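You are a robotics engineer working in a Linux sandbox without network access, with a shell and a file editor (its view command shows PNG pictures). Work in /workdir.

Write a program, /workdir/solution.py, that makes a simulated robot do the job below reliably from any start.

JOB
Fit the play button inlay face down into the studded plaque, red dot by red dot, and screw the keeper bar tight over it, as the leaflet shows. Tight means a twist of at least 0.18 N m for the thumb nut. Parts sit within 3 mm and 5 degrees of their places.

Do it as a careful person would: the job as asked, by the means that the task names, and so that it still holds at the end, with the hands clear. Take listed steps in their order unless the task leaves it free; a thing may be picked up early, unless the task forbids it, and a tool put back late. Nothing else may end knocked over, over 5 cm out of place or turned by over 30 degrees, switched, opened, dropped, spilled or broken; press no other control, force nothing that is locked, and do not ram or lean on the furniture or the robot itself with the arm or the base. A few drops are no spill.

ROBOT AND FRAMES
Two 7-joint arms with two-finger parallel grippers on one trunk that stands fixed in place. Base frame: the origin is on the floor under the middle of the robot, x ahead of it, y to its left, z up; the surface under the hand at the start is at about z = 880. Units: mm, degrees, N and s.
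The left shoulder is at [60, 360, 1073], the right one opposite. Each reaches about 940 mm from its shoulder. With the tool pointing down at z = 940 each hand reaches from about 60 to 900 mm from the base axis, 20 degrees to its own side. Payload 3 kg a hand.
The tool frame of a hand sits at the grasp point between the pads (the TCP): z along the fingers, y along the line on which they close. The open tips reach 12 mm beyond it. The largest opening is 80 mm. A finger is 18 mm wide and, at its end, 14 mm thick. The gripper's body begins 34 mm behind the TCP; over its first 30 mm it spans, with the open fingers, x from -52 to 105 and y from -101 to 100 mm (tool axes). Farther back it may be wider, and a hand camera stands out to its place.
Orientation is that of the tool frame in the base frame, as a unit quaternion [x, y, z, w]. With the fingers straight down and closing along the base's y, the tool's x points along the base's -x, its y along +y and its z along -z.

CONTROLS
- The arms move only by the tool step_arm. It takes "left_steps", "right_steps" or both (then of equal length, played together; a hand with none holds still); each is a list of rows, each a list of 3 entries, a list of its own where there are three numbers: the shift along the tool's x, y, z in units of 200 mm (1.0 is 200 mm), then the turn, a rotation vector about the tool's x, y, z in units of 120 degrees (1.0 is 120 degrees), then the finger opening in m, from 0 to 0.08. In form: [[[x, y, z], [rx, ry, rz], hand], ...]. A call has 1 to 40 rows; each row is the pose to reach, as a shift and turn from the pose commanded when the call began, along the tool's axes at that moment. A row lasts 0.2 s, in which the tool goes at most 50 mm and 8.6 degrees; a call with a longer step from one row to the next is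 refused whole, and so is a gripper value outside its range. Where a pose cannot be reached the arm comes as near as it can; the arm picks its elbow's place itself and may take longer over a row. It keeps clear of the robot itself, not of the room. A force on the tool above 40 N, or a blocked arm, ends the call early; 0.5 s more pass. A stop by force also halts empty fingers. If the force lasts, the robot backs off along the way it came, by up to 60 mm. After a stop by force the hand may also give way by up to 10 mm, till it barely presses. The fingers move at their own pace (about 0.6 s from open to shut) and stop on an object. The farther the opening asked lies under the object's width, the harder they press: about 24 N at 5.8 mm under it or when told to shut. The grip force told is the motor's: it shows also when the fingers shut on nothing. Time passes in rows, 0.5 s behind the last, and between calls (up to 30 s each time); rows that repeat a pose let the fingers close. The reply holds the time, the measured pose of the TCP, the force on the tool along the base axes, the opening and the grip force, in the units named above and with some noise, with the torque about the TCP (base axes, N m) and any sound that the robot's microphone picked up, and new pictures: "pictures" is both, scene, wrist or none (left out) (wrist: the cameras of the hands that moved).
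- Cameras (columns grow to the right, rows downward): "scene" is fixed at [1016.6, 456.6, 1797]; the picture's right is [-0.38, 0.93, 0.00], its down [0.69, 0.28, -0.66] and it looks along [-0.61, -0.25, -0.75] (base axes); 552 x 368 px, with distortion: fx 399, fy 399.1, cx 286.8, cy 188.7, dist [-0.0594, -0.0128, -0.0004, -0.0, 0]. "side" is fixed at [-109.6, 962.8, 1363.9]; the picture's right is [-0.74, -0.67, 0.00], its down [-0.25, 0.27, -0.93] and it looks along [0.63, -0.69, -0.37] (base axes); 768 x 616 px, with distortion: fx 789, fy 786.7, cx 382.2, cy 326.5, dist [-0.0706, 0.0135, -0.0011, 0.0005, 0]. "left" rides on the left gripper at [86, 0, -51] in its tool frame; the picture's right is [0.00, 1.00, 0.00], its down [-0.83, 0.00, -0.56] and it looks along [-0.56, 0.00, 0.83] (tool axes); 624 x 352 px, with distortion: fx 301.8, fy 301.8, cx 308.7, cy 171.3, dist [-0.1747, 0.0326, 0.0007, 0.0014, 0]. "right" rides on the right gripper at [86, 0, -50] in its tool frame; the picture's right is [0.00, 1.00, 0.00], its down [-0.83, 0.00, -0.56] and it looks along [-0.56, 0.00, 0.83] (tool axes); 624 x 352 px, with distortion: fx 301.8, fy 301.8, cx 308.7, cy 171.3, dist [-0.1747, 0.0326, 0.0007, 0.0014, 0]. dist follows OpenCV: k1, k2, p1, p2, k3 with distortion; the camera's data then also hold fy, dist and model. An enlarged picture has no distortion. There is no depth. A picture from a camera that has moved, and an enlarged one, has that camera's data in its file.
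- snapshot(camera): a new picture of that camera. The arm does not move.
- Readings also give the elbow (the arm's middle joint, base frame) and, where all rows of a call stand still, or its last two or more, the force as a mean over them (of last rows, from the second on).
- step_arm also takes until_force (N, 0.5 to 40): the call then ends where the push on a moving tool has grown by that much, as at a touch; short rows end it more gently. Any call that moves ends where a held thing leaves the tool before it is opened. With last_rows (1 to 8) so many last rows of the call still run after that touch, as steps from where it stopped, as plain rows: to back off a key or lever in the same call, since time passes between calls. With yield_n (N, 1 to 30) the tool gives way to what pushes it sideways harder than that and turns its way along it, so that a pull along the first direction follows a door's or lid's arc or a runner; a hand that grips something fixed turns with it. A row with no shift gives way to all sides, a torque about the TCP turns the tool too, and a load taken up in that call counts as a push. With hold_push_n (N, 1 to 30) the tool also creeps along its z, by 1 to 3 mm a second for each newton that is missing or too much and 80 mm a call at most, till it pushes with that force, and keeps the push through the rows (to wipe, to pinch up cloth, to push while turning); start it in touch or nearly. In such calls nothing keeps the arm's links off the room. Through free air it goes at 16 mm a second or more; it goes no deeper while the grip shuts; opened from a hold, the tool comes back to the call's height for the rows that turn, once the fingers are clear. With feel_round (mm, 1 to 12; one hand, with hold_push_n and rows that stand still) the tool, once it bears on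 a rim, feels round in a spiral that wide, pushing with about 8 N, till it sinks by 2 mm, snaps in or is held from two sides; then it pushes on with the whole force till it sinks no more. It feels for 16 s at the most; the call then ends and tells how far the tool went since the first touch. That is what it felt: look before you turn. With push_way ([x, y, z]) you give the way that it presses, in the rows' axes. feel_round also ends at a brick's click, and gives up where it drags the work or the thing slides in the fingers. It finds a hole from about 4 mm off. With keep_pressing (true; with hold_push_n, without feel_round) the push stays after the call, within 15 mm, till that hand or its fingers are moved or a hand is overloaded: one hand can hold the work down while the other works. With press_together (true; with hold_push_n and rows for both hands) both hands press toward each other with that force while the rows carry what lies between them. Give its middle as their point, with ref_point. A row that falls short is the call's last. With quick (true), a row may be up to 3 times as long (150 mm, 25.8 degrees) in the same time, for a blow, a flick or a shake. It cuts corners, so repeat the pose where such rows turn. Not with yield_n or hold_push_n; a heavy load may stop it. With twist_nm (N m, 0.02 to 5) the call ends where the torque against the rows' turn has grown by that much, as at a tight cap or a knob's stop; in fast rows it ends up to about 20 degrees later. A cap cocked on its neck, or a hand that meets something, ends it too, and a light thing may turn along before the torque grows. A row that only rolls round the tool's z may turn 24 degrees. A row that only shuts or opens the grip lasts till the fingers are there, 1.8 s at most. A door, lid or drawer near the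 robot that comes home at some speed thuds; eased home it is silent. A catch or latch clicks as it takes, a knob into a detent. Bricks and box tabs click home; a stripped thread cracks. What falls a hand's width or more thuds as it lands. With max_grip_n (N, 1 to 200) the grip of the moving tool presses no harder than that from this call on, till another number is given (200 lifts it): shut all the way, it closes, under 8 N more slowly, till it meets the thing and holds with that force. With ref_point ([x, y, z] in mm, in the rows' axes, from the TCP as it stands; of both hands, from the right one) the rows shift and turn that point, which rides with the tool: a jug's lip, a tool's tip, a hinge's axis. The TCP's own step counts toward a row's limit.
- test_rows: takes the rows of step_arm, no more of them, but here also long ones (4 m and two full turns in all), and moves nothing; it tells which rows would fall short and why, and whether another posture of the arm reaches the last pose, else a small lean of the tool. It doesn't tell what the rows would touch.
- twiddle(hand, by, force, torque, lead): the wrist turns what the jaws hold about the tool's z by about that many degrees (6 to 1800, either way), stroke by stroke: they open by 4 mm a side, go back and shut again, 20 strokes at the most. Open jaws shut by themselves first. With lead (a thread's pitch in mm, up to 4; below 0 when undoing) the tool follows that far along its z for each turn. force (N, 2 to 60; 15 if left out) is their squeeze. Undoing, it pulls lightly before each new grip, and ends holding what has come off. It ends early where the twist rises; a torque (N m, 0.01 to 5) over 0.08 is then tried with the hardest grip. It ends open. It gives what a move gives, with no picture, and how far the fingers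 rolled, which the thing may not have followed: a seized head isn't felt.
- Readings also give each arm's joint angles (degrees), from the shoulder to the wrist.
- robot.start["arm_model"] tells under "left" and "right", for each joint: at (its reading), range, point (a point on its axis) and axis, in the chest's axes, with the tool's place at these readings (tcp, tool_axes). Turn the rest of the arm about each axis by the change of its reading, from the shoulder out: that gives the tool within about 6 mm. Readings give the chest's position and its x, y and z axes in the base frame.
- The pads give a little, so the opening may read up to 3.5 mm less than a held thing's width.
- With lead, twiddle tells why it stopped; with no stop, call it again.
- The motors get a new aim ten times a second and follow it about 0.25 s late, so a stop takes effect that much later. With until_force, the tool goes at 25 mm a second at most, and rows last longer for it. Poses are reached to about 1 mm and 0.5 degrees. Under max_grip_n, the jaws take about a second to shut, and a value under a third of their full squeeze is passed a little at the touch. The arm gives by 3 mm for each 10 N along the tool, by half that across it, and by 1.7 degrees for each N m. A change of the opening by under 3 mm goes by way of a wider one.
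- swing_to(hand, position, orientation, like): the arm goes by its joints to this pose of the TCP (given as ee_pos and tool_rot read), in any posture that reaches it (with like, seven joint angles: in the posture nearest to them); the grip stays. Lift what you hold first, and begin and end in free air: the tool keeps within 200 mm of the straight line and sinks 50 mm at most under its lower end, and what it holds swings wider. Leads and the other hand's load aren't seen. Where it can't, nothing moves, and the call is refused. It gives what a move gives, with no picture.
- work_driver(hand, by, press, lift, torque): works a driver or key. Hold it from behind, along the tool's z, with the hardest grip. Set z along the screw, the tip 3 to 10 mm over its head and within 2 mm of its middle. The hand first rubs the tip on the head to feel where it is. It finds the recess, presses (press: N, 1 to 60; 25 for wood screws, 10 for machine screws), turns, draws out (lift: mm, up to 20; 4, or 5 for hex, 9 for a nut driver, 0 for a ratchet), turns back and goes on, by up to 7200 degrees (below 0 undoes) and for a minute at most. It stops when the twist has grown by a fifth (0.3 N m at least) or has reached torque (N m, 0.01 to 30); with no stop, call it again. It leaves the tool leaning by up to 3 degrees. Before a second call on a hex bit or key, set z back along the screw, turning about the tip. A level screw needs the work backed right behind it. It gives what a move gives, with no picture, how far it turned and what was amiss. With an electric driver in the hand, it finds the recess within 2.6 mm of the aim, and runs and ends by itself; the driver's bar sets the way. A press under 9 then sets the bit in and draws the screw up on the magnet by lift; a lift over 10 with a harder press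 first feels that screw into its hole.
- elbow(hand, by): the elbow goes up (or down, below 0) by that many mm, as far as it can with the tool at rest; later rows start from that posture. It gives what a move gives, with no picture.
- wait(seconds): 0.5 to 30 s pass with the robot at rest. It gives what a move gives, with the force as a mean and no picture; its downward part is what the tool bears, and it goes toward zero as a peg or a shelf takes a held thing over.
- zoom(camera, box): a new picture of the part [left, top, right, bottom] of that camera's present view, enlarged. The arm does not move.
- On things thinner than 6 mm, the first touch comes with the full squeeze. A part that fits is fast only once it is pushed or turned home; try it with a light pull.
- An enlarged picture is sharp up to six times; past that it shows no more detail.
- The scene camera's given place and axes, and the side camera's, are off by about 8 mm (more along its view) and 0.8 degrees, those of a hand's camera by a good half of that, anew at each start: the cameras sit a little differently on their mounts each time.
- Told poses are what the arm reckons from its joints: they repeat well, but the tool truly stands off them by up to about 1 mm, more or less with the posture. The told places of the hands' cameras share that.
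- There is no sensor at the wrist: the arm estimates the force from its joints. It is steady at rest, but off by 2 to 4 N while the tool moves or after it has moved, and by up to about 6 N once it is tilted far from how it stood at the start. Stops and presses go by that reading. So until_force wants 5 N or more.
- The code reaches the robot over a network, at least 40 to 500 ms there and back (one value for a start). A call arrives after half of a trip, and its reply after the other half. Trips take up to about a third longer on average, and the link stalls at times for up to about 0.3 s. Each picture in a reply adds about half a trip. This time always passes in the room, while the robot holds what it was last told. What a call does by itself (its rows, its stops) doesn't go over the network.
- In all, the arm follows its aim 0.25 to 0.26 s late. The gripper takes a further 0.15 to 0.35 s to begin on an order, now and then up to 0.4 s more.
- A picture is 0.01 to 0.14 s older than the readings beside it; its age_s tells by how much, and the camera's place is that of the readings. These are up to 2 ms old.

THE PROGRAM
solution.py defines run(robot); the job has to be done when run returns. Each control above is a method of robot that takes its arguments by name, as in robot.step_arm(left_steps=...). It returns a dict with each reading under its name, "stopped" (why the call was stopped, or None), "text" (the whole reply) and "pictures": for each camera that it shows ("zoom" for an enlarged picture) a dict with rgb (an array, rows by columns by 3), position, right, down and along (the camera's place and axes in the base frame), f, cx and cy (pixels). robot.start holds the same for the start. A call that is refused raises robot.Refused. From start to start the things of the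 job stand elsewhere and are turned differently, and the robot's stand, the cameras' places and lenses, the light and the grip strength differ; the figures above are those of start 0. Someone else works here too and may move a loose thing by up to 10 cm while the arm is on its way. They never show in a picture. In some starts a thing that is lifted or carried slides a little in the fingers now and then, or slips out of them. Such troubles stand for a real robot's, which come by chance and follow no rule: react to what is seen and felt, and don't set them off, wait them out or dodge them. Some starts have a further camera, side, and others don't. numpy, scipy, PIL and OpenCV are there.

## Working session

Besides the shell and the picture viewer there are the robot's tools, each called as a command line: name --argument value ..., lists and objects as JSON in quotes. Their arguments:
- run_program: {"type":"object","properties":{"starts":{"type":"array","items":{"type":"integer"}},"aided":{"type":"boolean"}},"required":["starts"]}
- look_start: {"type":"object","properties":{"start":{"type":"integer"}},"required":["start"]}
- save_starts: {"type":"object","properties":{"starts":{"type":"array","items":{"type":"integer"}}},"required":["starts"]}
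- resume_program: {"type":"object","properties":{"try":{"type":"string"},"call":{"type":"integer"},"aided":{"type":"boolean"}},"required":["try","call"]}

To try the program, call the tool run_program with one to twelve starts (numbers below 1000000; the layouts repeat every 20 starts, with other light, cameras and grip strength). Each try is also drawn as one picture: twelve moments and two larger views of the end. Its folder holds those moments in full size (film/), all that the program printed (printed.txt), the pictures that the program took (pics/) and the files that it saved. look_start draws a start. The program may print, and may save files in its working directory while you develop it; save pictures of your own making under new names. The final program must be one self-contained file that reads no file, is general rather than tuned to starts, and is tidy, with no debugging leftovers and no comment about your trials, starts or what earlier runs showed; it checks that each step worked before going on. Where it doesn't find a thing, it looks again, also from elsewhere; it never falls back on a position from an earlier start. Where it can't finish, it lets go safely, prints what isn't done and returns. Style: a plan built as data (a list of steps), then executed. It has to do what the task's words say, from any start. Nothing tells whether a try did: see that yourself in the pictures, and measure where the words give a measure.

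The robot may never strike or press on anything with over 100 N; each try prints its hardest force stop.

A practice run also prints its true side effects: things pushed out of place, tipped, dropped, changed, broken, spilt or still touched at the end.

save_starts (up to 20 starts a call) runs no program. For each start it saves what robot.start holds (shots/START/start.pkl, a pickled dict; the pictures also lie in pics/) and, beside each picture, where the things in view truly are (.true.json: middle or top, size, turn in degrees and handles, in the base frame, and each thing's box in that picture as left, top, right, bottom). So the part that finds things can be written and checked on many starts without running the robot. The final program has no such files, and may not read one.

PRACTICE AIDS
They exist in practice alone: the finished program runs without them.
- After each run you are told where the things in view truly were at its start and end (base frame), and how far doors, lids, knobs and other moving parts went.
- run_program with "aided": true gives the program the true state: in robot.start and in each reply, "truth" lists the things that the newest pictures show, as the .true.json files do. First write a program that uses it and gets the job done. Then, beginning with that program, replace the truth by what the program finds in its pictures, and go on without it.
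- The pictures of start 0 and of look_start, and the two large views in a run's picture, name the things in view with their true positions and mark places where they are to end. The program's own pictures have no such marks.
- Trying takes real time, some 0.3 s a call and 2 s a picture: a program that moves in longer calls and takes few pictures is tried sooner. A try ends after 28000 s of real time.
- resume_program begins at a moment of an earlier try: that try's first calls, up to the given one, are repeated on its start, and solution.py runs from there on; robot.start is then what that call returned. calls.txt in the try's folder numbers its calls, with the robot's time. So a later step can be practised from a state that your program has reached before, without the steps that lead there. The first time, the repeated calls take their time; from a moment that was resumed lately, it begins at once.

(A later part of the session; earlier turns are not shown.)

```bash
cd /workdir; cat solution.py; cat mont.py; ls runs; ls runs/008_start28; cat runs/008_start28/dbg.txt | head -60
```

```text
import sys; sys.path.insert(0,'/workdir')
from base2 import *
def raw(A,tag):
    r=A.r.snapshot(camera=A.side); p=r['pictures'][A.side]; p.update(tcp=A.p,quat=A.R.as_quat(),side=A.side,tag=tag); LOG.append(p); return r
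def lk(A,P,dist,yaw,pitch=0,off=12,grip=None):
    R=down(yaw,pitch); ray=Rot.from_euler('y',off,degrees=True).apply(ALONG)
    A.go(np.array(P,float)-R.apply(ray)*dist-R.apply(CAM),R,grip,hold=1)
def collect(robot,L,R,T,pl,pk):
    rng=np.random.default_rng(START)
    for A,y in((L,170),(R,-170)): lk(A,[600,y,880],480,0,15,0); raw(A,'survey')
    for A,O,sg in((L,R,1),(R,L,-1)):
        O.go([480,-sg*400,1250],down(0))
        lk(A,pl+[0,sg*170,-20],380,0,20,0); raw(A,'search')
        for dx in(-100,100): zoom_at(A,pl+[dx,sg*200,-20],[110,180,5],'tile')
        for dist,yaw,pitch in((300,0,15),(175,0,-18),(170,-sg*110,8)):
            lk(A,pk,dist,yaw,pitch); zoom_at(A,pk+[5,0,0],[62,80,5],'plq')
        A.go(A.cp+[0,0,40],down(-sg*45))
        for n in (T['play button inlay'] if A is L else T['thumb nut']+T['keeper bar']):
            c=np.array(n['centre']); k=n['name'].split()[-1]; half={'inlay':[45,55,8],'nut':[22,22,10],'bar':[80,80,8]}[k]
            e=rng.normal(0,3,3)
            yaw=0 if k!='bar' else (n['yaw']+90+60)%180-60
            lk(A,c+e,{'inlay':190,'nut':170,'bar':220}[k],yaw,10)
            if k=='bar': half=list(abs(Rot.from_euler('z',n['yaw'],degrees=True).apply([80,0,0]))+[18,18,8])
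            zoom_at(A,c+e,half,k+' first')['true']=n
            yaw={'inlay':-90,'nut':90*rng.integers(2),'bar':(n['yaw']+45)%180-45}[k]
            A.go([c[0],c[1],975],down(yaw),{'inlay':.072,'nut':.04,'bar':.036}[k]); zoom_at(A,c,half,k+' hover')['true']=n
            if n['tilt'] in(0,180) and c[2]>895 and (k!='nut' or abs(c[1]-pl[1])>130):
                g=[c[0]+e[0]/3,c[1]+e[1]/3*(k!='nut'),n['foot_top_z'][0]+(15 if k!='bar' else 13.5)]
                r=A.go(g,step=10,until_force=8)
                if not r['stopped']:
                    A.hand(0.); A.go(A.cp+[0,0,25]); zoom_at(A,A.p+A.R.apply([{'inlay':0,'nut':0,'bar':25}[k],0,9]),{'inlay':[35,48,8],'nut':[18,18,10],'bar':[50,50,5]}[k],k+' held')
                    A.go(g,step=10,until_force=8); A.hand({'inlay':.072,'nut':.04,'bar':.036}[k])
            A.go([c[0],c[1],1000])
    pickle.dump((LOG,T,{k:v for k,v in robot.start.items() if k!='pictures'}),open('log.pkl','wb'))
def run(robot):
    T=truth(robot)
    L=Arm2(robot,'left'); R=Arm2(robot,'right')
    pl=np.array(T['studded plaque'][0]['centre']); pk=np.array([pl[0]+25,pl[1],914])
    if 20<=START<40: return collect(robot,L,R,T,pl,pk)
    if START in(11,51):
        L.go([500,330,1280],down(0))
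        b=T['keeper bar'][0]; c=np.array(b['centre']); Q=down(90)
        if START==11:
            Qr=Rot.from_euler('y',-14,degrees=True)*Q
            tip=np.array([368,c[1],882.5]); g=tip-Qr.apply([0,40,12]); print(g,Qr.apply([0,40,12]),Qr.apply([0,-40,12]))
            R.go(g+[0,0,70],Qr,0.08); R.go(g,step=10,until_force=6); see(robot,'right','keeper bar')
            R.go(g+[22,0,0],step=1.5,until_force=6); see(robot,'right','keeper bar'); R.go(R.cp+[-4,0,0]); R.go(R.cp+[0,0,40]); see(robot,'right','keeper bar')
            g=np.array([390.5,c[1],907.]); R.go(g+[0,0,15],Q,0.03); R.go(g+[0,0,-3],Q,step=2,until_force=6); R.go(R.cp+[0,0,.7],Q)
            R.hand(0.0); R.go(R.cp+[0,0,30],Q); see(robot,'right','keeper bar')
        else:
            g=np.array([379,c[1],907.5]); R.go(g+[0,0,60],Q,0.04); R.go(g,step=10); R.hand(0.); see(robot,'right','keeper bar')
            R.go(g+[-3,0,0]); R.go(g+[-3,0,-9],step=2,until_force=6); see(robot,'right','keeper bar')
            R.go(R.cp+[0,-105,0],step=8,hold_push_n=5); see(robot,'right','keeper bar'); R.go(R.cp+[0,0,50]); see(robot,'right','keeper bar')
    if START==5:
        def fine(A,p,Q): A.go(p,Q)
        c=np.array(T['play button inlay'][0]['centre']); Q=down(-90)
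        L.go(c+[0,0,60],Q,0.072); L.go(c+[0,0,9],Q); L.hand(0.); L.go(c+[0,0,70],Q)
        L.go(pk+[0,0,60],Q); fine(L,pk+[0,0,20],Q); L.go(pk+[0,0,1],Q,step=2,until_force=8)
        L.hand(0.059); L.go(L.cp+[0,0,80],Q); L.go([450,330,1280],down(0),0.08)
        b=T['keeper bar'][0]; c=np.array(b['centre']); Q=down(0)
        R.go(c+[0,0,60],Q,0.036); R.go(c+[0,0,9.5],Q); R.hand(0.); R.go(c+[0,0,70],Q)
        Q=down(90); R.go(pk+[0,0,60],Q); fine(R,pk+[0,0,44],Q); R.go(pk+[0,0,12],Q,step=2,until_force=8); R.hand(0.035); R.go(R.cp+[0,0,80],Q)
        for n,s in list(zip(T['thumb nut'],(-1,1)))[:1]:
            c=np.array(n['centre']); Q=down(0); st=pk+[0,57*s,27]
            R.go(c+[0,0,80],Q,0.045); R.go(c+[0,0,9],Q); R.hand(0.); R.go(c+[0,0,80],Q)
            Q=down(90); R.go(st+[0,0,40],Q); R.go(st+[0,0,40],down(190)); fine(R,st+[0,0,20],R.cR)
            R.go(st+[0,0,-5],step=1.5,until_force=6); see(robot,'right','thumb nut')
            if R.p[2]>950:
                R.go(R.cp,hold=3,hold_push_n=8,feel_round=3); print(R.last['text']); R.sync(R.last); see(robot,'right','thumb nut')
                R.go(R.cp+[0,0,-12],step=1.5,until_force=6); see(robot,'right','thumb nut')
            if R.p[2]>950: return
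            R.hand(0.034); R.go(st*[1,1,0]+[0,0,R.cp[2]]); R.hand(0.)
            for k in range(12):
                r=R.roll(260,0.72,twist_nm=0.25); see(robot,'right','thumb nut')
                if r['stopped']: break
                R.grip=0.034; R.roll(-260,0,pre=1); R.hand(0.,hold=0)
            if r['stopped']:
                R.sync(robot.wait(seconds=1)); R.hand(0.034); R.sync(robot.wait(seconds=1))
                R.sync(robot.twiddle(hand='right',by=180,force=15,torque=0.3,lead=1.0)); see(robot,'right','thumb nut')
                R.sync(robot.twiddle(hand='right',by=360,force=25,torque=0.8,lead=1.0)); see(robot,'right','thumb nut')
            R.hand(0.045); R.go(R.cp+[0,0,60]); see(robot,'right','keeper bar')
import sys,cv2,numpy as np
out=sys.argv[1]; cols=int(sys.argv[2]); sc=float(sys.argv[3]); fs=sys.argv[4:]
ims=[cv2.imread(f) for f in fs]
ims=[cv2.resize(i,None,fx=sc,fy=sc,interpolation=cv2.INTER_CUBIC if sc>1 else cv2.INTER_AREA) for i in ims]
h=max(i.shape[0] for i in ims); w=max(i.shape[1] for i in ims)
rows=(len(ims)+cols-1)//cols
M=np.zeros((rows*h,cols*w,3),np.uint8)
for k,i in enumerate(ims):
    M[k//cols*h:k//cols*h+i.shape[0],k%cols*w:k%cols*w+i.shape[1]]=i
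    cv2.putText(M,fs[k][-28:],(k%cols*w+3,k//cols*h+14),0,0.45,(0,255,255),1)
cv2.imwrite(out,M)
002_start0
003_start0
004_start0
005_start0
006_start1
006_start11
006_start4
006_start9
007_start1
007_start11
007_start14
007_start5
007_start9
008_start11
008_start21
008_start24
008_start27
008_start28
008_start29
008_start30
008_start31
008_start34
008_start35
008_start5
008_start51
calls.txt
dbg.txt
film
film.png
log.pkl
pics
printed.txt
solution.py
go l t 1.4 [ 511.8  170.3 1262.4] e [-0.4  0.3  0.2] [-0.1 -0.2 -0.1] F [-1.8, 0.2, -0.9] Tz -0.06 op 80.0 0.1 j [ 17  -2   3  90   5 105  21] []
go r t 3.5 [ 511.4 -170.  1261.7] e [-0.8  0.  -0.5] [-0.  -0.3 -0.1] F [0.6, 0.2, -1.4] Tz 0.03 op 80.0 0.2 j [  8  -2  12  91   6 105  21] []
go r t 5.5 [ 479.5 -400.8 1249.6] e [-0.5 -0.8 -0.4] [0.  0.1 0. ] F [-0.4, -0.5, -1.4] Tz 0.06 op 80.0 0.1 j [ -2 -24  -3 117  -1  87  -4] []
go l t 7.1 [ 574.9  140.  1189. ] e [-0.4  0.  -0.5] [-0.2  0.   0.3] F [-0.7, 0.4, -0.9] Tz 0.04 op 80.0 0.0 j [ 17  13   3  82   7 104  22] []
go l t 9.1 [ 650.1   -6.7 1146.3] e [-12.3  23.3   5.7] [-0.1  0.5  0.2] F [-0.6, -0.1, -0.2] Tz 0.11 op 80.0 0.1 j [ 28  54   6  22   4 117  33] []
go l t 11.4 [ 600.5   -5.8 1033.3] e [-14.   24.2   7.1] [-0.2  0.6  0.1] F [0.5, -0.1, -2.7] Tz 0.02 op 80.0 0.0 j [ 32  14   4 111 -16  42  47] []
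go l t 15.3 [ 603.4  -40.3 1023.5] e [-14.1  23.9   6.7] [-0.1  0.7 -0. ] F [0.1, 0.1, 0.5] Tz 0.1 op 80.0 0.2 j [ 22  28  20  88 -17  70 -63] []
go l t 18.0 [ 604.6  -40.2 1063.4] e [-12.9  24.    6.6] [0.  1.  0.1] F [0.7, -0.1, -1.9] Tz -0.06 op 80.0 0.0 j [26 24 13 87 -5 70 -6] []
go l t 20.1 [ 622.9  169.9 1034.7] e [-14.3  24.5   6.4] [0.  0.7 0. ] F [-0.7, -0.5, -1.1] Tz -0.01 op 80.0 0.0 j [ 15  16   3 101   3  73  17] []
go l t 23.3 [590.4 168.9 981.9] e [-14.6  23.9   6.9] [-0.1  0.9  0.1] F [0.4, -0.3, -1.7] Tz 0.03 op 72.0 0.1 j [  9   9  11 121  -2  51 -69] []
go l t 26.5 [589.  168.9 926.5] e [-14.8  23.8   9.5] [-0.1  0.6  0.2] F [-0.5, -0.3, 4.1] Tz 0.09 op 71.9 0.0 j [  9  14  11 124  -3  43 -68] []
hand l t 28.5 [589.3 168.3 926.2] e [-14.5  23.2   9.2] [-0.1  0.2  0.2] F [0.1, 0.7, 5.0] Tz -0.03 op 0.0 33.7 j [  9  14  11 124  -4  43 -68] []
go l t 29.5 [588.8 168.5 948.2] e [-15.   23.4   6.2] [-0.2  0.5  0.3] F [0.3, 0.2, -1.4] Tz -0.07 op 0.0 33.4 j [  9  12  11 123  -3  46 -68] []
go l t 31.3 [588.7 168.8 926.1] e [-15.1  23.7   9.1] [-0.1  0.2  0.3] F [-1.1, 0.0, 5.7] Tz 0.09 op 0.0 33.6 j [  9  14  11 124  -4  43 -68] []
hand l t 33.7 [588.7 168.7 926.4] e [-15.1  23.6   9.4] [-0.2  0.5  0.3] F [0.7, -0.1, -1.6] Tz 0.04 op 72.4 0.1 j [  9  14  11 124  -3  43 -68] []
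go l t 34.9 [ 590.1  169.2 1006.9] e [-14.9  24.2   6.9] [-0.1  0.4  0.3] F [1.5, -0.4, -1.3] Tz 0.09 op 72.4 0.1 j [  9   7  11 120  -1  54 -69] []
go l t 38.0 [ 468.1  424.3 1258.4] e [-11.9  24.3   8.4] [-0.3  0.7  0.3] F [0.0, -1.4, -1.2] Tz -0.09 op 72.4 0.1 j [-10 -25   1 116   0  89  -9] []
go r t 40.0 [ 575.7 -199.7 1189. ] e [ 0.4  0.3 -0.5] [-0.1  0.  -0.1] F [0.0, 0.7, -0.6] Tz -0.01 op 80.0 0.1 j [  7  10   9  86   4 103  17] []
go r t 42.0 [ 661.7  -29.4 1139.9] e [-0.7  0.6 -0.7] [0.3 0.1 0.2] F [1.2, 0.2, 0.5] Tz 0.06 op 80.0 0.0 j [ 20  41  13  46   0 106  30] []
go r t 44.0 [ 613.8  -30.1 1026.3] e [-0.7 -0.1  0.1] [0.1 0.1 0.2] F [-0.4, 1.4, -0.2] Tz 0.04 op 80.0 0.0 j [ 23  12  10 114 -18  40  44] []
go r t 47.9 [ 617.5    4.6 1016.9] e [-0.   0.4  0.1] [-0.1 -0.1  0.2] F [1.0, -1.9, -0.2] Tz 0.08 op 80.0 0.0 j [ 15  26  24  92 -20  67 -65] []
go r t 50.6 [ 616.6    4.1 1056.3] e [-0.9 -0.1 -0.5] [-0.1  0.2 -0.1] F [0.9, 0.3, -2.0] Tz 0.05 op 80.0 0.1 j [18 22 17 92 -7 68 -8] []
go r t 52.9 [ 769.7 -239.3  987.5] e [-0.2 -0.1  0.1] [-0.1 -0.1  0.1] F [-0.6, 0.9, -1.4] Tz 0.03 op 80.0 0.1 j [ 7 44  4 64 -1 82 10] []
go r t 54.2 [ 729.2 -242.4  975.4] e [ 0.2 -0.4  0.4] [0.1 0.1 0.1] F [0.1, -1.1, -1.1] Tz 0.15 op 40.0 0.1 j [ 7 28  4 94 -2 58 11] []
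go r t 55.3 [ 728.6 -241.9  999.7] e [-0.4  0.1 -0.3] [0.1 0.1 0.1] F [0.2, 0.2, -0.3] Tz 0.13 op 40.0 0.1 j [ 7 27  4 92 -2 62 11] []
go r t 56.8 [ 585.4 -332.   986.1] e [-0.1 -0.2  0. ] [-0.1 -0.1 -0.2] F [0.0, -0.7, -0.3] Tz 0.01 op 40.0 0.0 j [  1   7   2 121   0  62   3] []
go r t 58.1 [ 548.6 -332.9  974.6] e [-0.4  0.1 -0.4] [-0.1 -0.1 -0.1] F [1.1, 0.5, -0.9] Tz 0.13 op 40.0 0.0 j [  1  -2   2 137   0  45   3] []
go r t 59.1 [ 548.7 -333.1  999.7] e [-0.3 -0.1 -0.3] [-0.1  0.  -0.1] F [0.9, -0.3, -1.7] Tz 0.08 op 40.0 0.2 j [  1  -5   2 135   0  49   3] []
go r t 60.9 [ 682.1 -257.4 1045.3] e [-0.3  0.5 -0.6] [0.1 0.1 0.1] F [-0.9, -0.3, 0.2] Tz 0.02 op 40.0 0.1 j [ 5 22  5 91  1 77 13] []
go r t 64.1 [ 654.3 -258.1  974.8] e [ 0.3 -0.1 -0.2] [0.2 0.1 0. ] F [0.3, 0.6, -1.0] Tz -0.01 op 36.0 0.2 j [ -4  16  15 113  -5  52 -73] []
go r t 67.6 [ 653.4 -257.1  908.1] e [-0.3  0.2 -0.4] [ 0.2  0.1 -0.1] F [0.0, 0.0, -1.7] Tz 0.11 op 36.0 0.1 j [ -3  22  14 115  -7  44 -72] []
hand r t 69.2 [ 653.4 -257.1  908.1] e [-0.3  0.2 -0.4] [ 0.2  0.1 -0.1] F [0.0, 0.6, -1.5] Tz 0.12 op 0.0 34.3 j [ -3  22  14 115  -7  44 -72] []
go r t 70.2 [ 653.4 -257.   933.5] e [-0.3  0.3  0. ] [ 0.2  0.1 -0.1] F [-0.5, -1.1, -0.9] Tz 0.12 op 0.0 33.9 j [ -4  19  14 115  -6  47 -72] []
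go r t 72.0 [ 653.9 -257.   908.3] e [ 0.2  0.3 -0.2] [ 0.2  0.1 -0.1] F [1.9, 0.7, -0.9] Tz 0.07 op 0.0 33.9 j [ -3  22  14 115  -7  44 -72] []
hand r t 73.8 [ 653.9 -257.   908.3] e [ 0.2  0.3 -0.2] [ 0.3  0.2 -0.1] F [1.5, -0.6, -1.2] Tz 0.04 op 36.0 0.0 j [ -3  22  14 115  -7  44 -72] []
go r t 75.1 [ 654.  -258.  1000.5] e [0.  0.  0.5] [ 0.2  0.1 -0.1] F [0.4, 0.4, -2.0] Tz 0.07 op 36.0 0.1 j [ -4  14  15 112  -4  55 -74] []
```

```bash
cd /workdir; cat > lg.py <<'E'
import pickle,cv2,numpy as np,glob
def load(s,run='008'): return pickle.load(open(f'runs/{run}_start{s}/log.pkl','rb'))
STARTS=[21,24,27,28,29,30,31,34,35]
def mont(ims,cols,out,sc=1,labels=None):
    ims=[cv2.resize(i,None,fx=sc,fy=sc,interpolation=cv2.INTER_AREA if sc<1 else cv2.INTER_CUBIC) if sc!=1 else i for i in ims]
    h=max(i.shape[0] for i in ims); w=max(i.shape[1] for i in ims); rows=(len(ims)+cols-1)//cols
    M=np.zeros((rows*h,cols*w,3),np.uint8)
    for k,i in enumerate(ims):
        if i.ndim==2: i=np.dstack([i]*3)
        M[k//cols*h:k//cols*h+i.shape[0],k%cols*w:k%cols*w+i.shape[1]]=np.clip(i,0,255)
        if labels: cv2.putText(M,str(labels[k]),(k%cols*w+3,k//cols*h+14),0,0.45,(255,255,0),1)
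    cv2.imwrite(out,M[...,::-1])
E
python -c "
from lg import *
ims=[];lb=[]
for s in STARTS:
    L,T,S=load(s)
    for p in L:
        if p['tag']=='survey': ims.append(p['rgb']); lb.append(f'{s} {p[\"side\"]}')
mont(ims[:12],3,'v/a.png',1,lb)
L,T,S=load(21); print([(p['tag'],p['side'][0]) for p in L]); print(L[0].keys()); print(T.keys()); print(T['thumb nut'])
"
```

```text
[('survey', 'l'), ('survey', 'r'), ('search', 'l'), ('tile', 'l'), ('tile', 'l'), ('plq', 'l'), ('plq', 'l'), ('plq', 'l'), ('inlay first', 'l'), ('inlay hover', 'l'), ('inlay held', 'l'), ('search', 'r'), ('tile', 'r'), ('tile', 'r'), ('plq', 'r'), ('plq', 'r'), ('plq', 'r'), ('nut first', 'r'), ('nut hover', 'r'), ('nut first', 'r'), ('nut hover', 'r'), ('nut held', 'r'), ('bar first', 'r'), ('bar hover', 'r')]
dict_keys(['position', 'right', 'down', 'along', 'f', 'cx', 'cy', 'fy', 'dist', 'model', 'age_s', 'rgb', 'tcp', 'quat', 'side', 'tag'])
dict_keys(['play button inlay', 'keeper bar', 'thumb nut', 'painted plaque', 'paint pyramid', 'studded plaque', 'button kit board', 'mixing cup', 'resin mould', 'glue gun switch'])
[{'name': 'thumb nut', 'centre': [625.0, -231.0, 890.0], 'size': [26.0, 25.0, 13.0], 'yaw': 174.0, 'tilt': 39, 'foot_top_z': [876.0, 904.0]}, {'name': 'thumb nut', 'centre': [498.0, -167.0, 901.0], 'size': [26.0, 25.0, 13.0], 'yaw': -173.0, 'tilt': 0, 'foot_top_z': [895.0, 908.0]}]
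```

View /workdir/v/a.png

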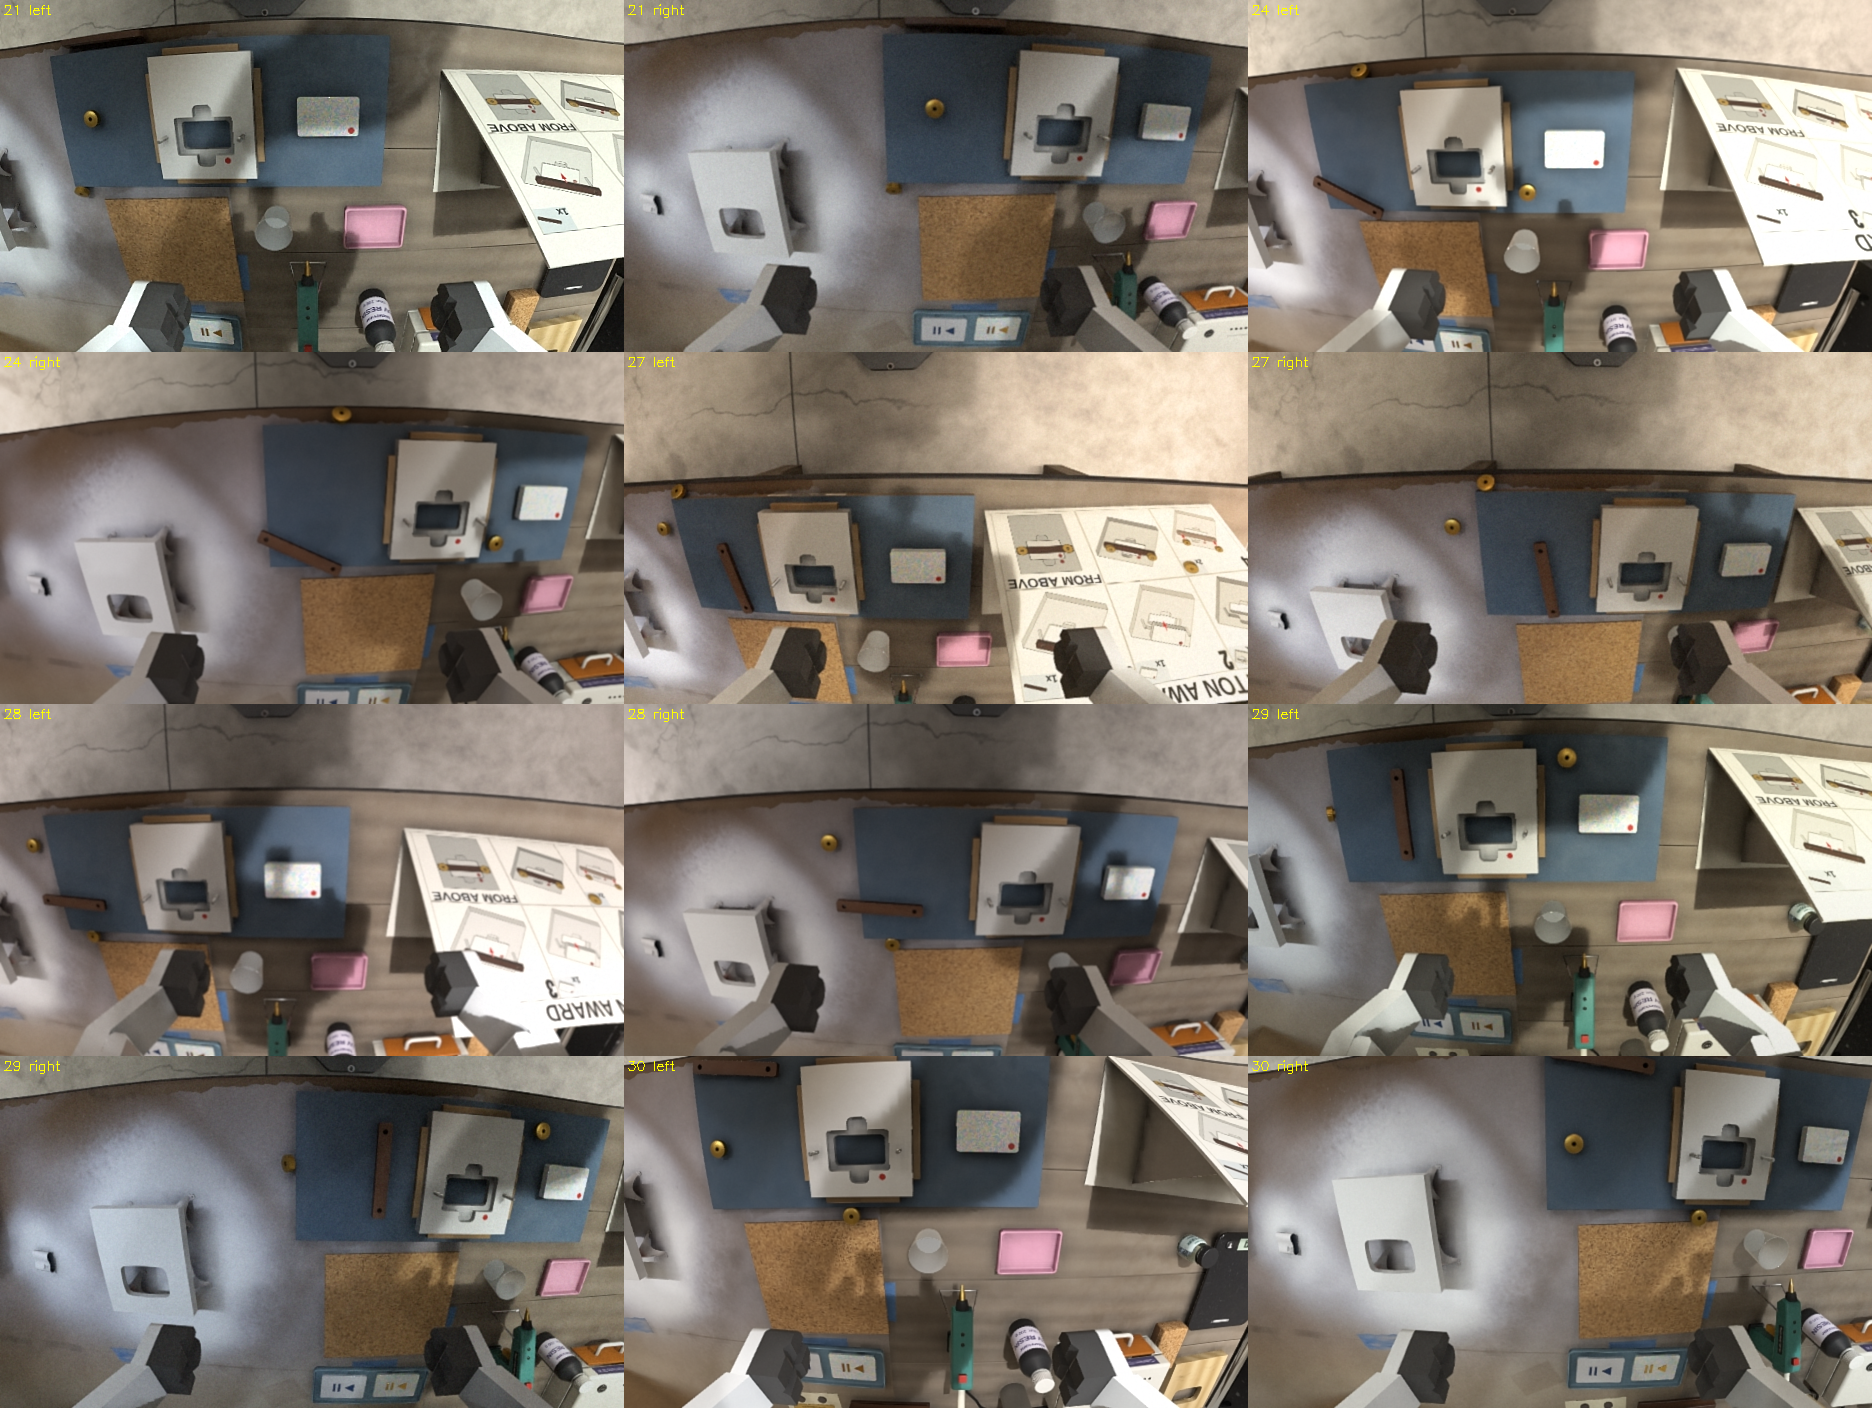

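```bash
cd /workdir; python -c "
from lg import *
for name,tags in (('a',('nut first','nut hover','nut held')),('b',('bar first','bar hover','bar held')),('c',('inlay first','inlay hover','inlay held'))):
  ims=[];lb=[]
  for s in STARTS:
    L,T,S=load(s)
    for p in L:
        if p['tag'] in tags: 
            im=p['rgb']
            if name=='a': im=im[:,137:487]
            ims.append(im); lb.append(f'{s} {p[\"tag\"].split()[1]} {p.get(\"true\",{}).get(\"tilt\",\"\")}')
  mont(ims,9 if name=='a' else 5,f'v/{name}.png',0.55,lb)
"
```

```text
(no output)
```

View /workdir/v/a.png

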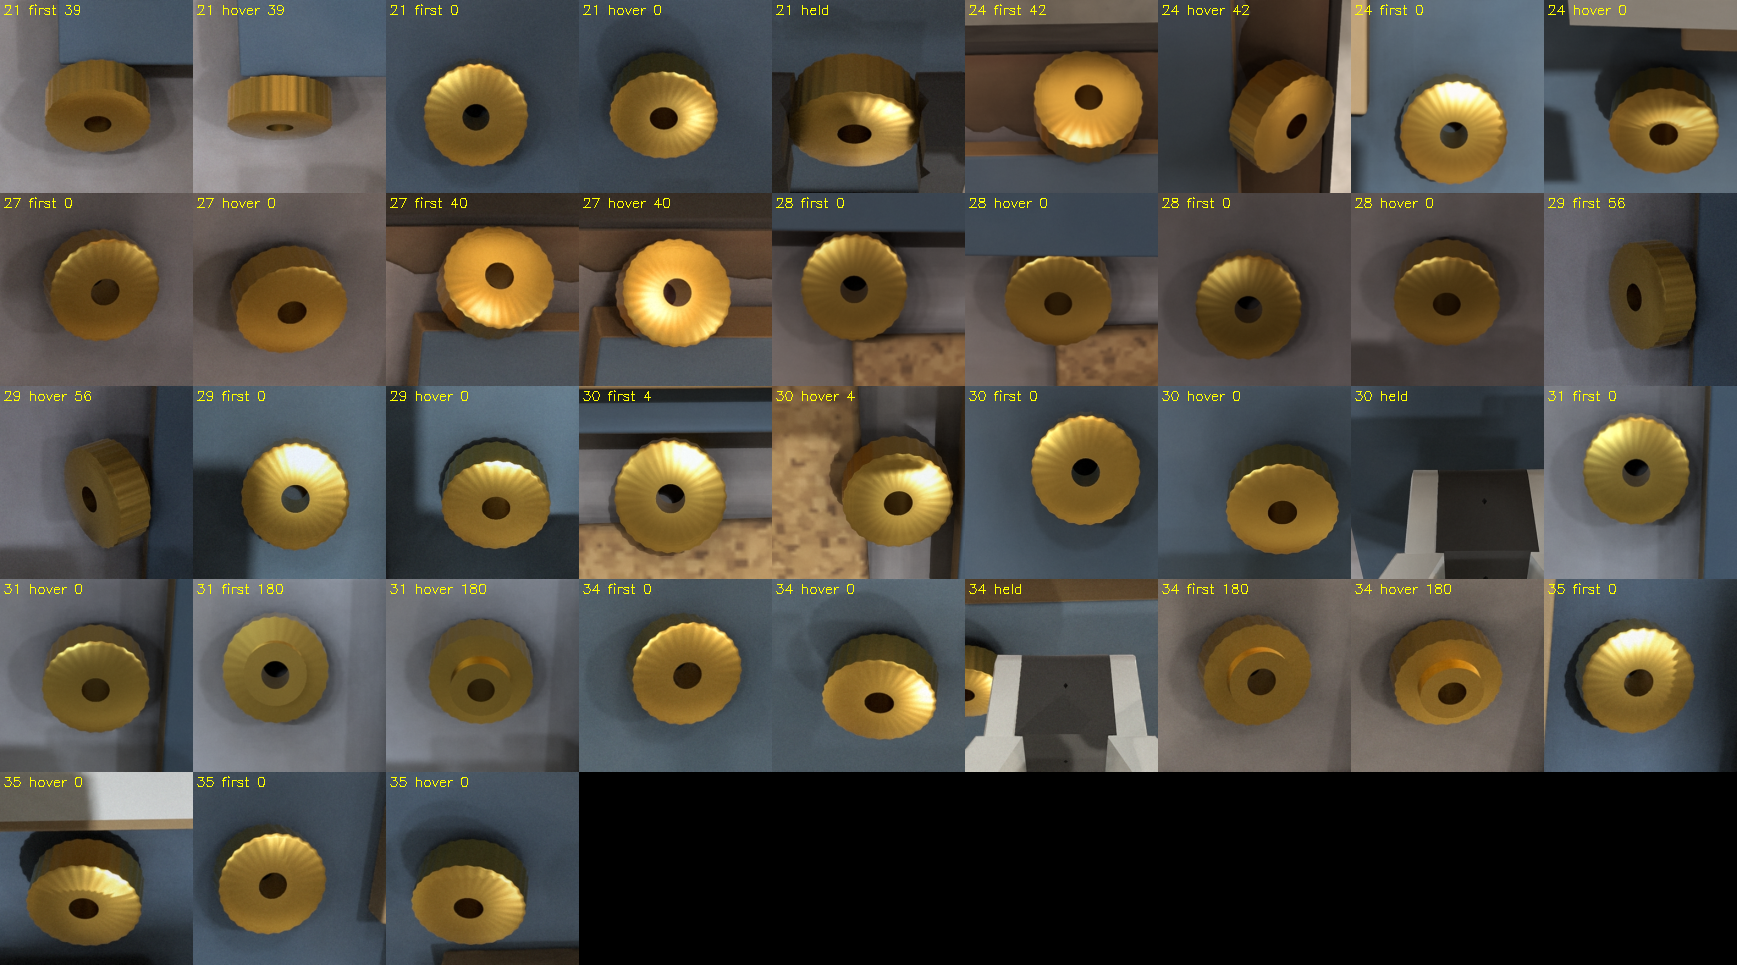

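View /workdir/v/b.png

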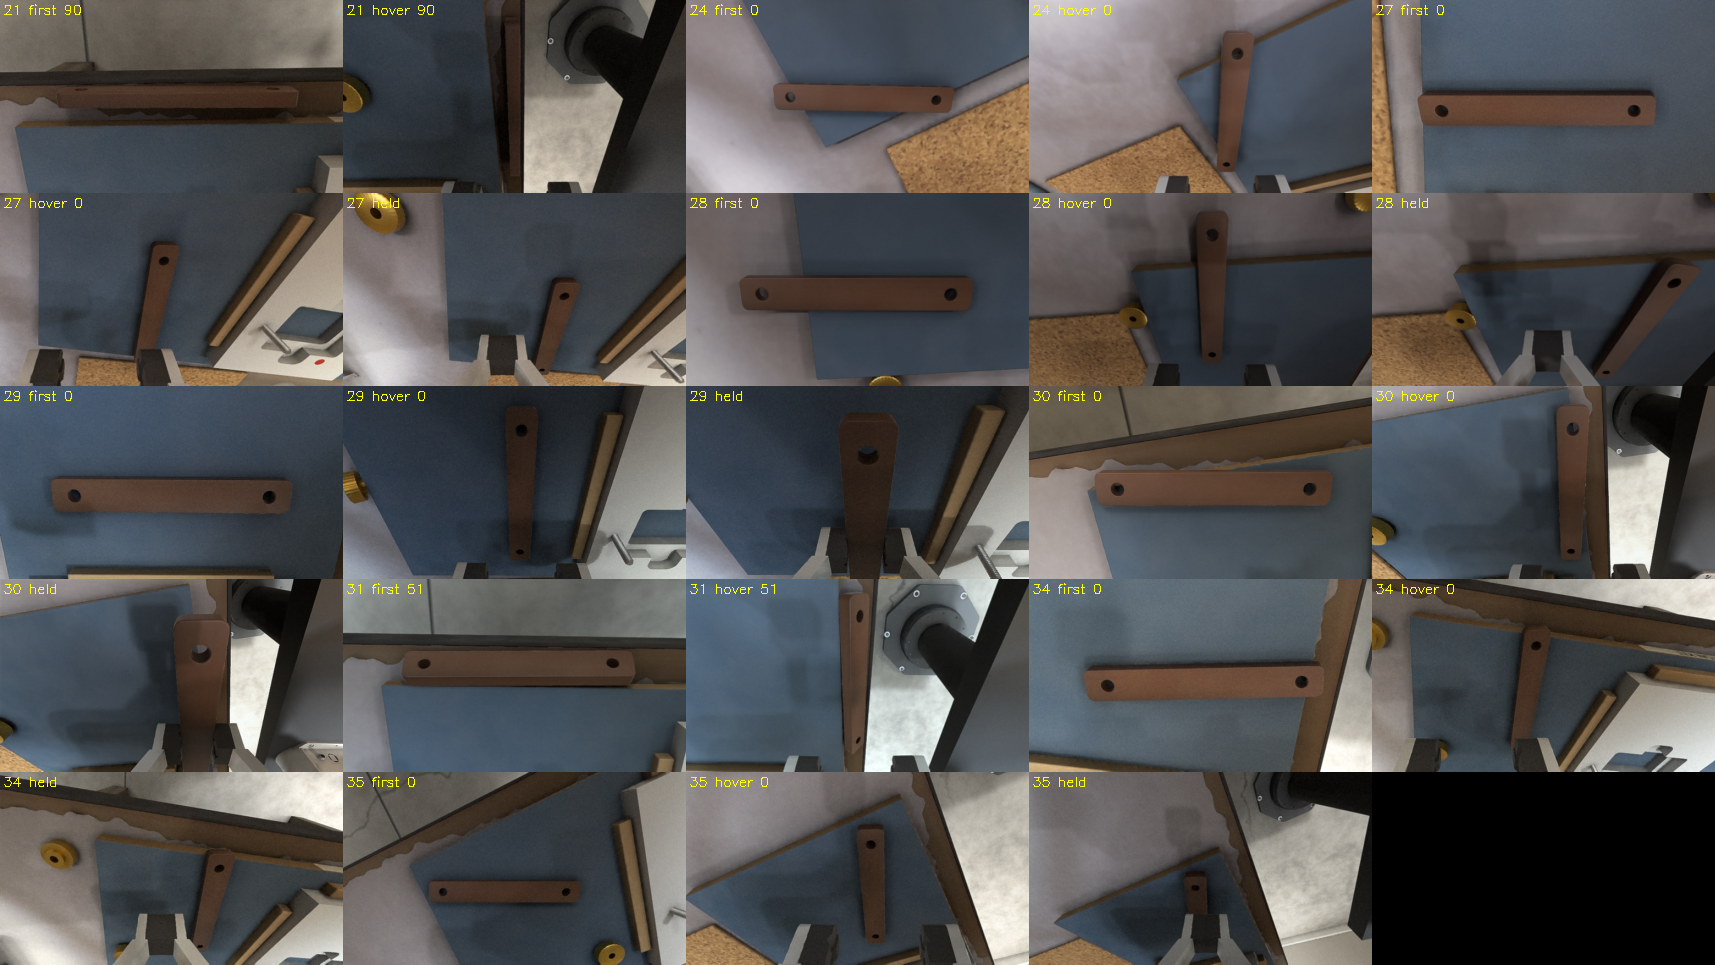

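View /workdir/v/c.png

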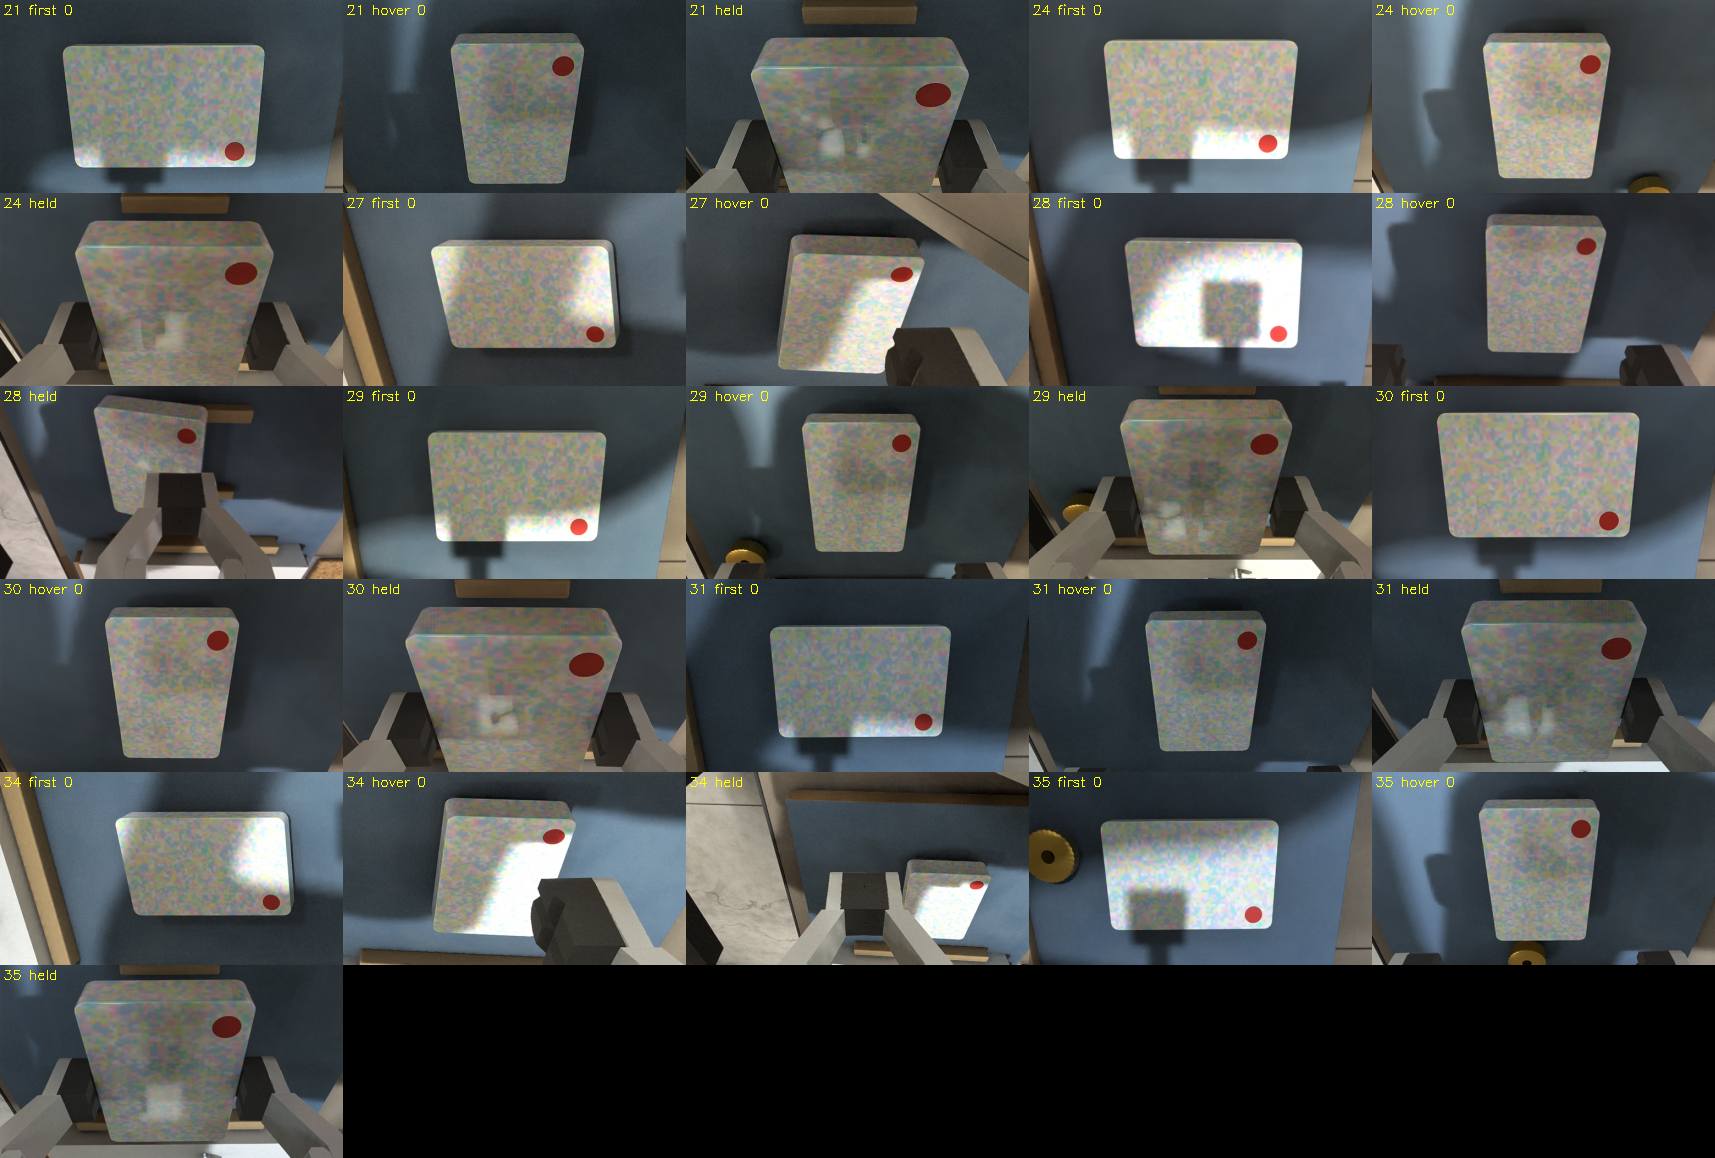

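```bash
cd /workdir; python -c "
import pickle,json,glob,numpy as np
from scipy.spatial.transform import Rotation as Rot
S=pickle.load(open('shots/0/start.pkl','rb'))
m=S['arm_model']; print(type(m), m.keys()); print(json.dumps(m['right'])[:1500])
for s in range(20):
    S=pickle.load(open(f'shots/{s}/start.pkl','rb')); T={}
    for f in glob.glob(f'shots/{s}/pics/*.true.json')+glob.glob(f'shots/{s}/*.true.json'):
        d=json.load(open(f)); d=d if isinstance(d,list) else d.get('things',d)
        for t in d: T[(t['name'],tuple(t.get('centre',t.get('top',[]))))]=t
    g=lambda n:[t for (k,_),t in T.items() if k==n]
    p=g('studded plaque')[0]; c=np.array(p['centre'])
    print(s,c,p['yaw'],p['foot_top_z'],'nuts',[(list((np.array(t['centre'])-c)[:2].astype(int).tolist()),t['tilt']) for t in g('thumb nut')],'bar',[((np.array(t['centre'])-c)[:2].astype(int).tolist(),t['yaw'],t['tilt']) for t in g('keeper bar')],S['left_ee_pos'],S['right_ee_pos'],S['chest position'])
"; python -c "
import cv2
i=cv2.imread('/workdir/start0/pics/000_side.png'); print(i.shape); cv2.imwrite('/workdir/v/a.png',i)"
```

```text
<class 'dict'> dict_keys(['left', 'right'])
{"at": [5.3, -9.4, 5.2, 110.61, 0.86, 78.74, 10.24], "range": [[-164.0, 164.0], [-99.0, 99.0], [-164.0, 164.0], [6.0, 174.0], [-164.0, 164.0], [-33.0, 179.0], [-209.0, 119.0]], "point": [[60.0, -360.0, 0.0], [60.0, -360.0, 0.0], [8.6, -364.8, 311.8], [88.7, -349.8, 325.2], [474.9, -278.7, 331.2], [474.9, -278.7, 331.2], [561.5, -263.0, 224.2]], "axis": [[0.0, 0.0, 1.0], [-0.0924, 0.9957, 0.0], [-0.1626, -0.0151, 0.9866], [-0.181, 0.9834, -0.0148], [0.9651, 0.1747, -0.195], [-0.1781, 0.984, 0.0], [0.0002, 0.0, -1.0]], "slides": [false, false, false, false, false, false, false], "tcp": [561.5, -263.0, 124.2], "tool_axes": [[-1.0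, -0.0003, -0.0001], [-0.0003, 1.0, 0.0], [0.0002, 0.0, -1.0]]}
0 [555.  20. 918.] -90.0 [895.0, 941.0] nuts [([0, -256], 0), ([-93, -247], 0)] bar [([13, -116], 179.0, 0)] [540.6, 145.5, 1238.6] [561.4, -263.2, 1197.2] [0.1, 0.2, 1073.0]
1 [505.  20. 918.] -90.0 [895.0, 941.0] nuts [([120, -251], 39), ([-7, -187], 0)] bar [([-126, -161], 89.0, 90)] [605.5, 129.4, 1205.7] [567.8, -379.2, 1148.3] [0.0, -0.0, 1072.9]
2 [555. -30. 918.] -90.0 [895.0, 941.0] nuts [([-82, -208], 0), ([-65, -296], 0)] bar [([89, -196], 164.0, 0)] [484.0, 36.1, 1191.1] [413.3, -325.3, 1137.3] [0.1, -0.0, 1072.9]
3 [505. -80. 918.] -90.0 [895.0, 941.0] nuts [([-103, -194], 0), ([19, -274], 0)] bar [([47, -136], -17.0, 0)] [559.7, -2.4, 1230.4] [426.1, -375.2, 1214.9] [-0.1, 0.1, 1073.0]
4 [555.  20. 918.] -90.0 [895.0, 941.0] nuts [([-120, -150], 42), ([70, 105], 0)] bar [([84, -211], -117.0, 0)] [509.4, 190.9, 1221.1] [493.7, -169.8, 1138.4] [0.0, 0.0, 1073.0]
5 [505.  20. 918.] -90.0 [895.0, 941.0] nuts [([-104, -190], 0), ([63, -259], 0)] bar [([0, -135], 0.0, 0)] [554.2, 158.6, 1212.0] [521.8, -282.2, 1216.5] [0.3, 0.0, 1072.9]
6 [655.  20. 918.] -90.0 [895.0, 941.0] nuts [([103, -277], 0), ([-85, -200], 0)] bar [([0, -135], 0.0, 0)] [516.7, 110.7, 1180.0] [591.0, -318.1, 1155.8] [-0.1, 0.1, 1073.0]
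7 [655. -30. 918.] -90.0 [895.0, 941.0] nuts [([-52, -303], 0), ([-120, -243], 40)] bar [([39, -154], 10.0, 0)] [556.2, 61.0, 1242.7] [538.0, -427.0, 1176.2] [0.1, -0.0, 1073.1]
8 [605. -30. 918.] -90.0 [895.0, 941.0] nuts [([124, -212], 0), ([-56, -303], 0)] bar [([49, -228], -94.0, 0)] [669.8, 183.4, 1138.9] [495.6, -346.2, 1146.1] [-0.2, 0.1, 1073.0]
9 [505.  70. 918.] -90.0 [895.0, 941.0] nuts [([-9, -270], 56), ([-77, 115], 0)] bar [([0, -135], 0.0, 0)] [471.4, 274.0, 1177.4] [662.5, -163.1, 1206.3] [-0.1, 0.0, 1072.9]
10 [455.  70. 918.] -90.0 [895.0, 941.0] nuts [([125, -22], 4), ([13, -221], 0)] bar [([-101, -182], -98.0, 0)] [551.2, 238.1, 1202.2] [529.6, -213.7, 1228.7] [-0.0, 0.2, 1072.9]
11 [505. -30. 918.] -90.0 [895.0, 941.0] nuts [([-19, -277], 0), ([51, -290], 180)] bar [([-121, -176], -89.0, 51)] [610.9, 16.8, 1139.6] [458.9, -422.5, 1207.5] [0.0, -0.0, 1073.0]
12 [605.  20. 918.] -90.0 [895.0, 941.0] nuts [([103, -119], 0), ([-120, -220], 40)] bar [([63, -217], -159.0, 0)] [643.0, 239.9, 1157.6] [475.8, -240.7, 1140.6] [0.1, 0.1, 1073.0]
13 [505. -30. 918.] -90.0 [895.0, 941.0] nuts [([-89, -231], 0), ([66, -279], 0)] bar [([0, -135], 0.0, 0)] [578.6, 35.3, 1150.4] [495.5, -329.9, 1193.9] [0.0, 0.0, 1073.2]
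14 [655. -30. 918.] -90.0 [895.0, 941.0] nuts [([39, -233], 0), ([-86, -295], 180)] bar [([-48, -153], 9.0, 0)] [557.1, 143.1, 1194.7] [581.6, -346.2, 1233.3] [0.0, -0.1, 1072.9]
15 [605.  70. 918.] -90.0 [895.0, 941.0] nuts [([-10, 104], 0), ([55, -113], 0)] bar [([-52, -189], -115.0, 0)] [578.1, 277.8, 1161.5] [621.0, -207.4, 1181.0] [-0.0, -0.1, 1073.1]
16 [605. -80. 918.] -90.0 [895.0, 941.0] nuts [([-102, -225], 0), ([19, -270], 39)] bar [([32, -194], -170.0, 0)] [478.2, 84.1, 1238.5] [415.7, -366.2, 1208.4] [0.1, -0.0, 1072.9]
17 [555. -80. 918.] -90.0 [895.0, 941.0] nuts [([-44, -251], 0), ([-80, -202], 0)] bar [([40, -174], -128.0, 0)] [531.6, 39.7, 1140.1] [419.2, -310.9, 1159.1] [0.2, -0.1, 1073.1]
18 [555.  70. 918.] -90.0 [895.0, 941.0] nuts [([-94, -285], 0), ([-101, -188], 0)] bar [([88, -158], 56.0, 0)] [561.2, 215.4, 1190.5] [550.5, -312.0, 1150.3] [-0.0, -0.2, 1073.0]
19 [605. -30. 918.] -90.0 [895.0, 941.0] nuts [([-78, -181], 0), ([41, -287], 0)] bar [([35, -197], -22.0, 0)] [589.5, 60.5, 1245.6] [457.5, -378.3, 1147.1] [0.1, 0.1, 1073.0]
(616, 768, 3)
```

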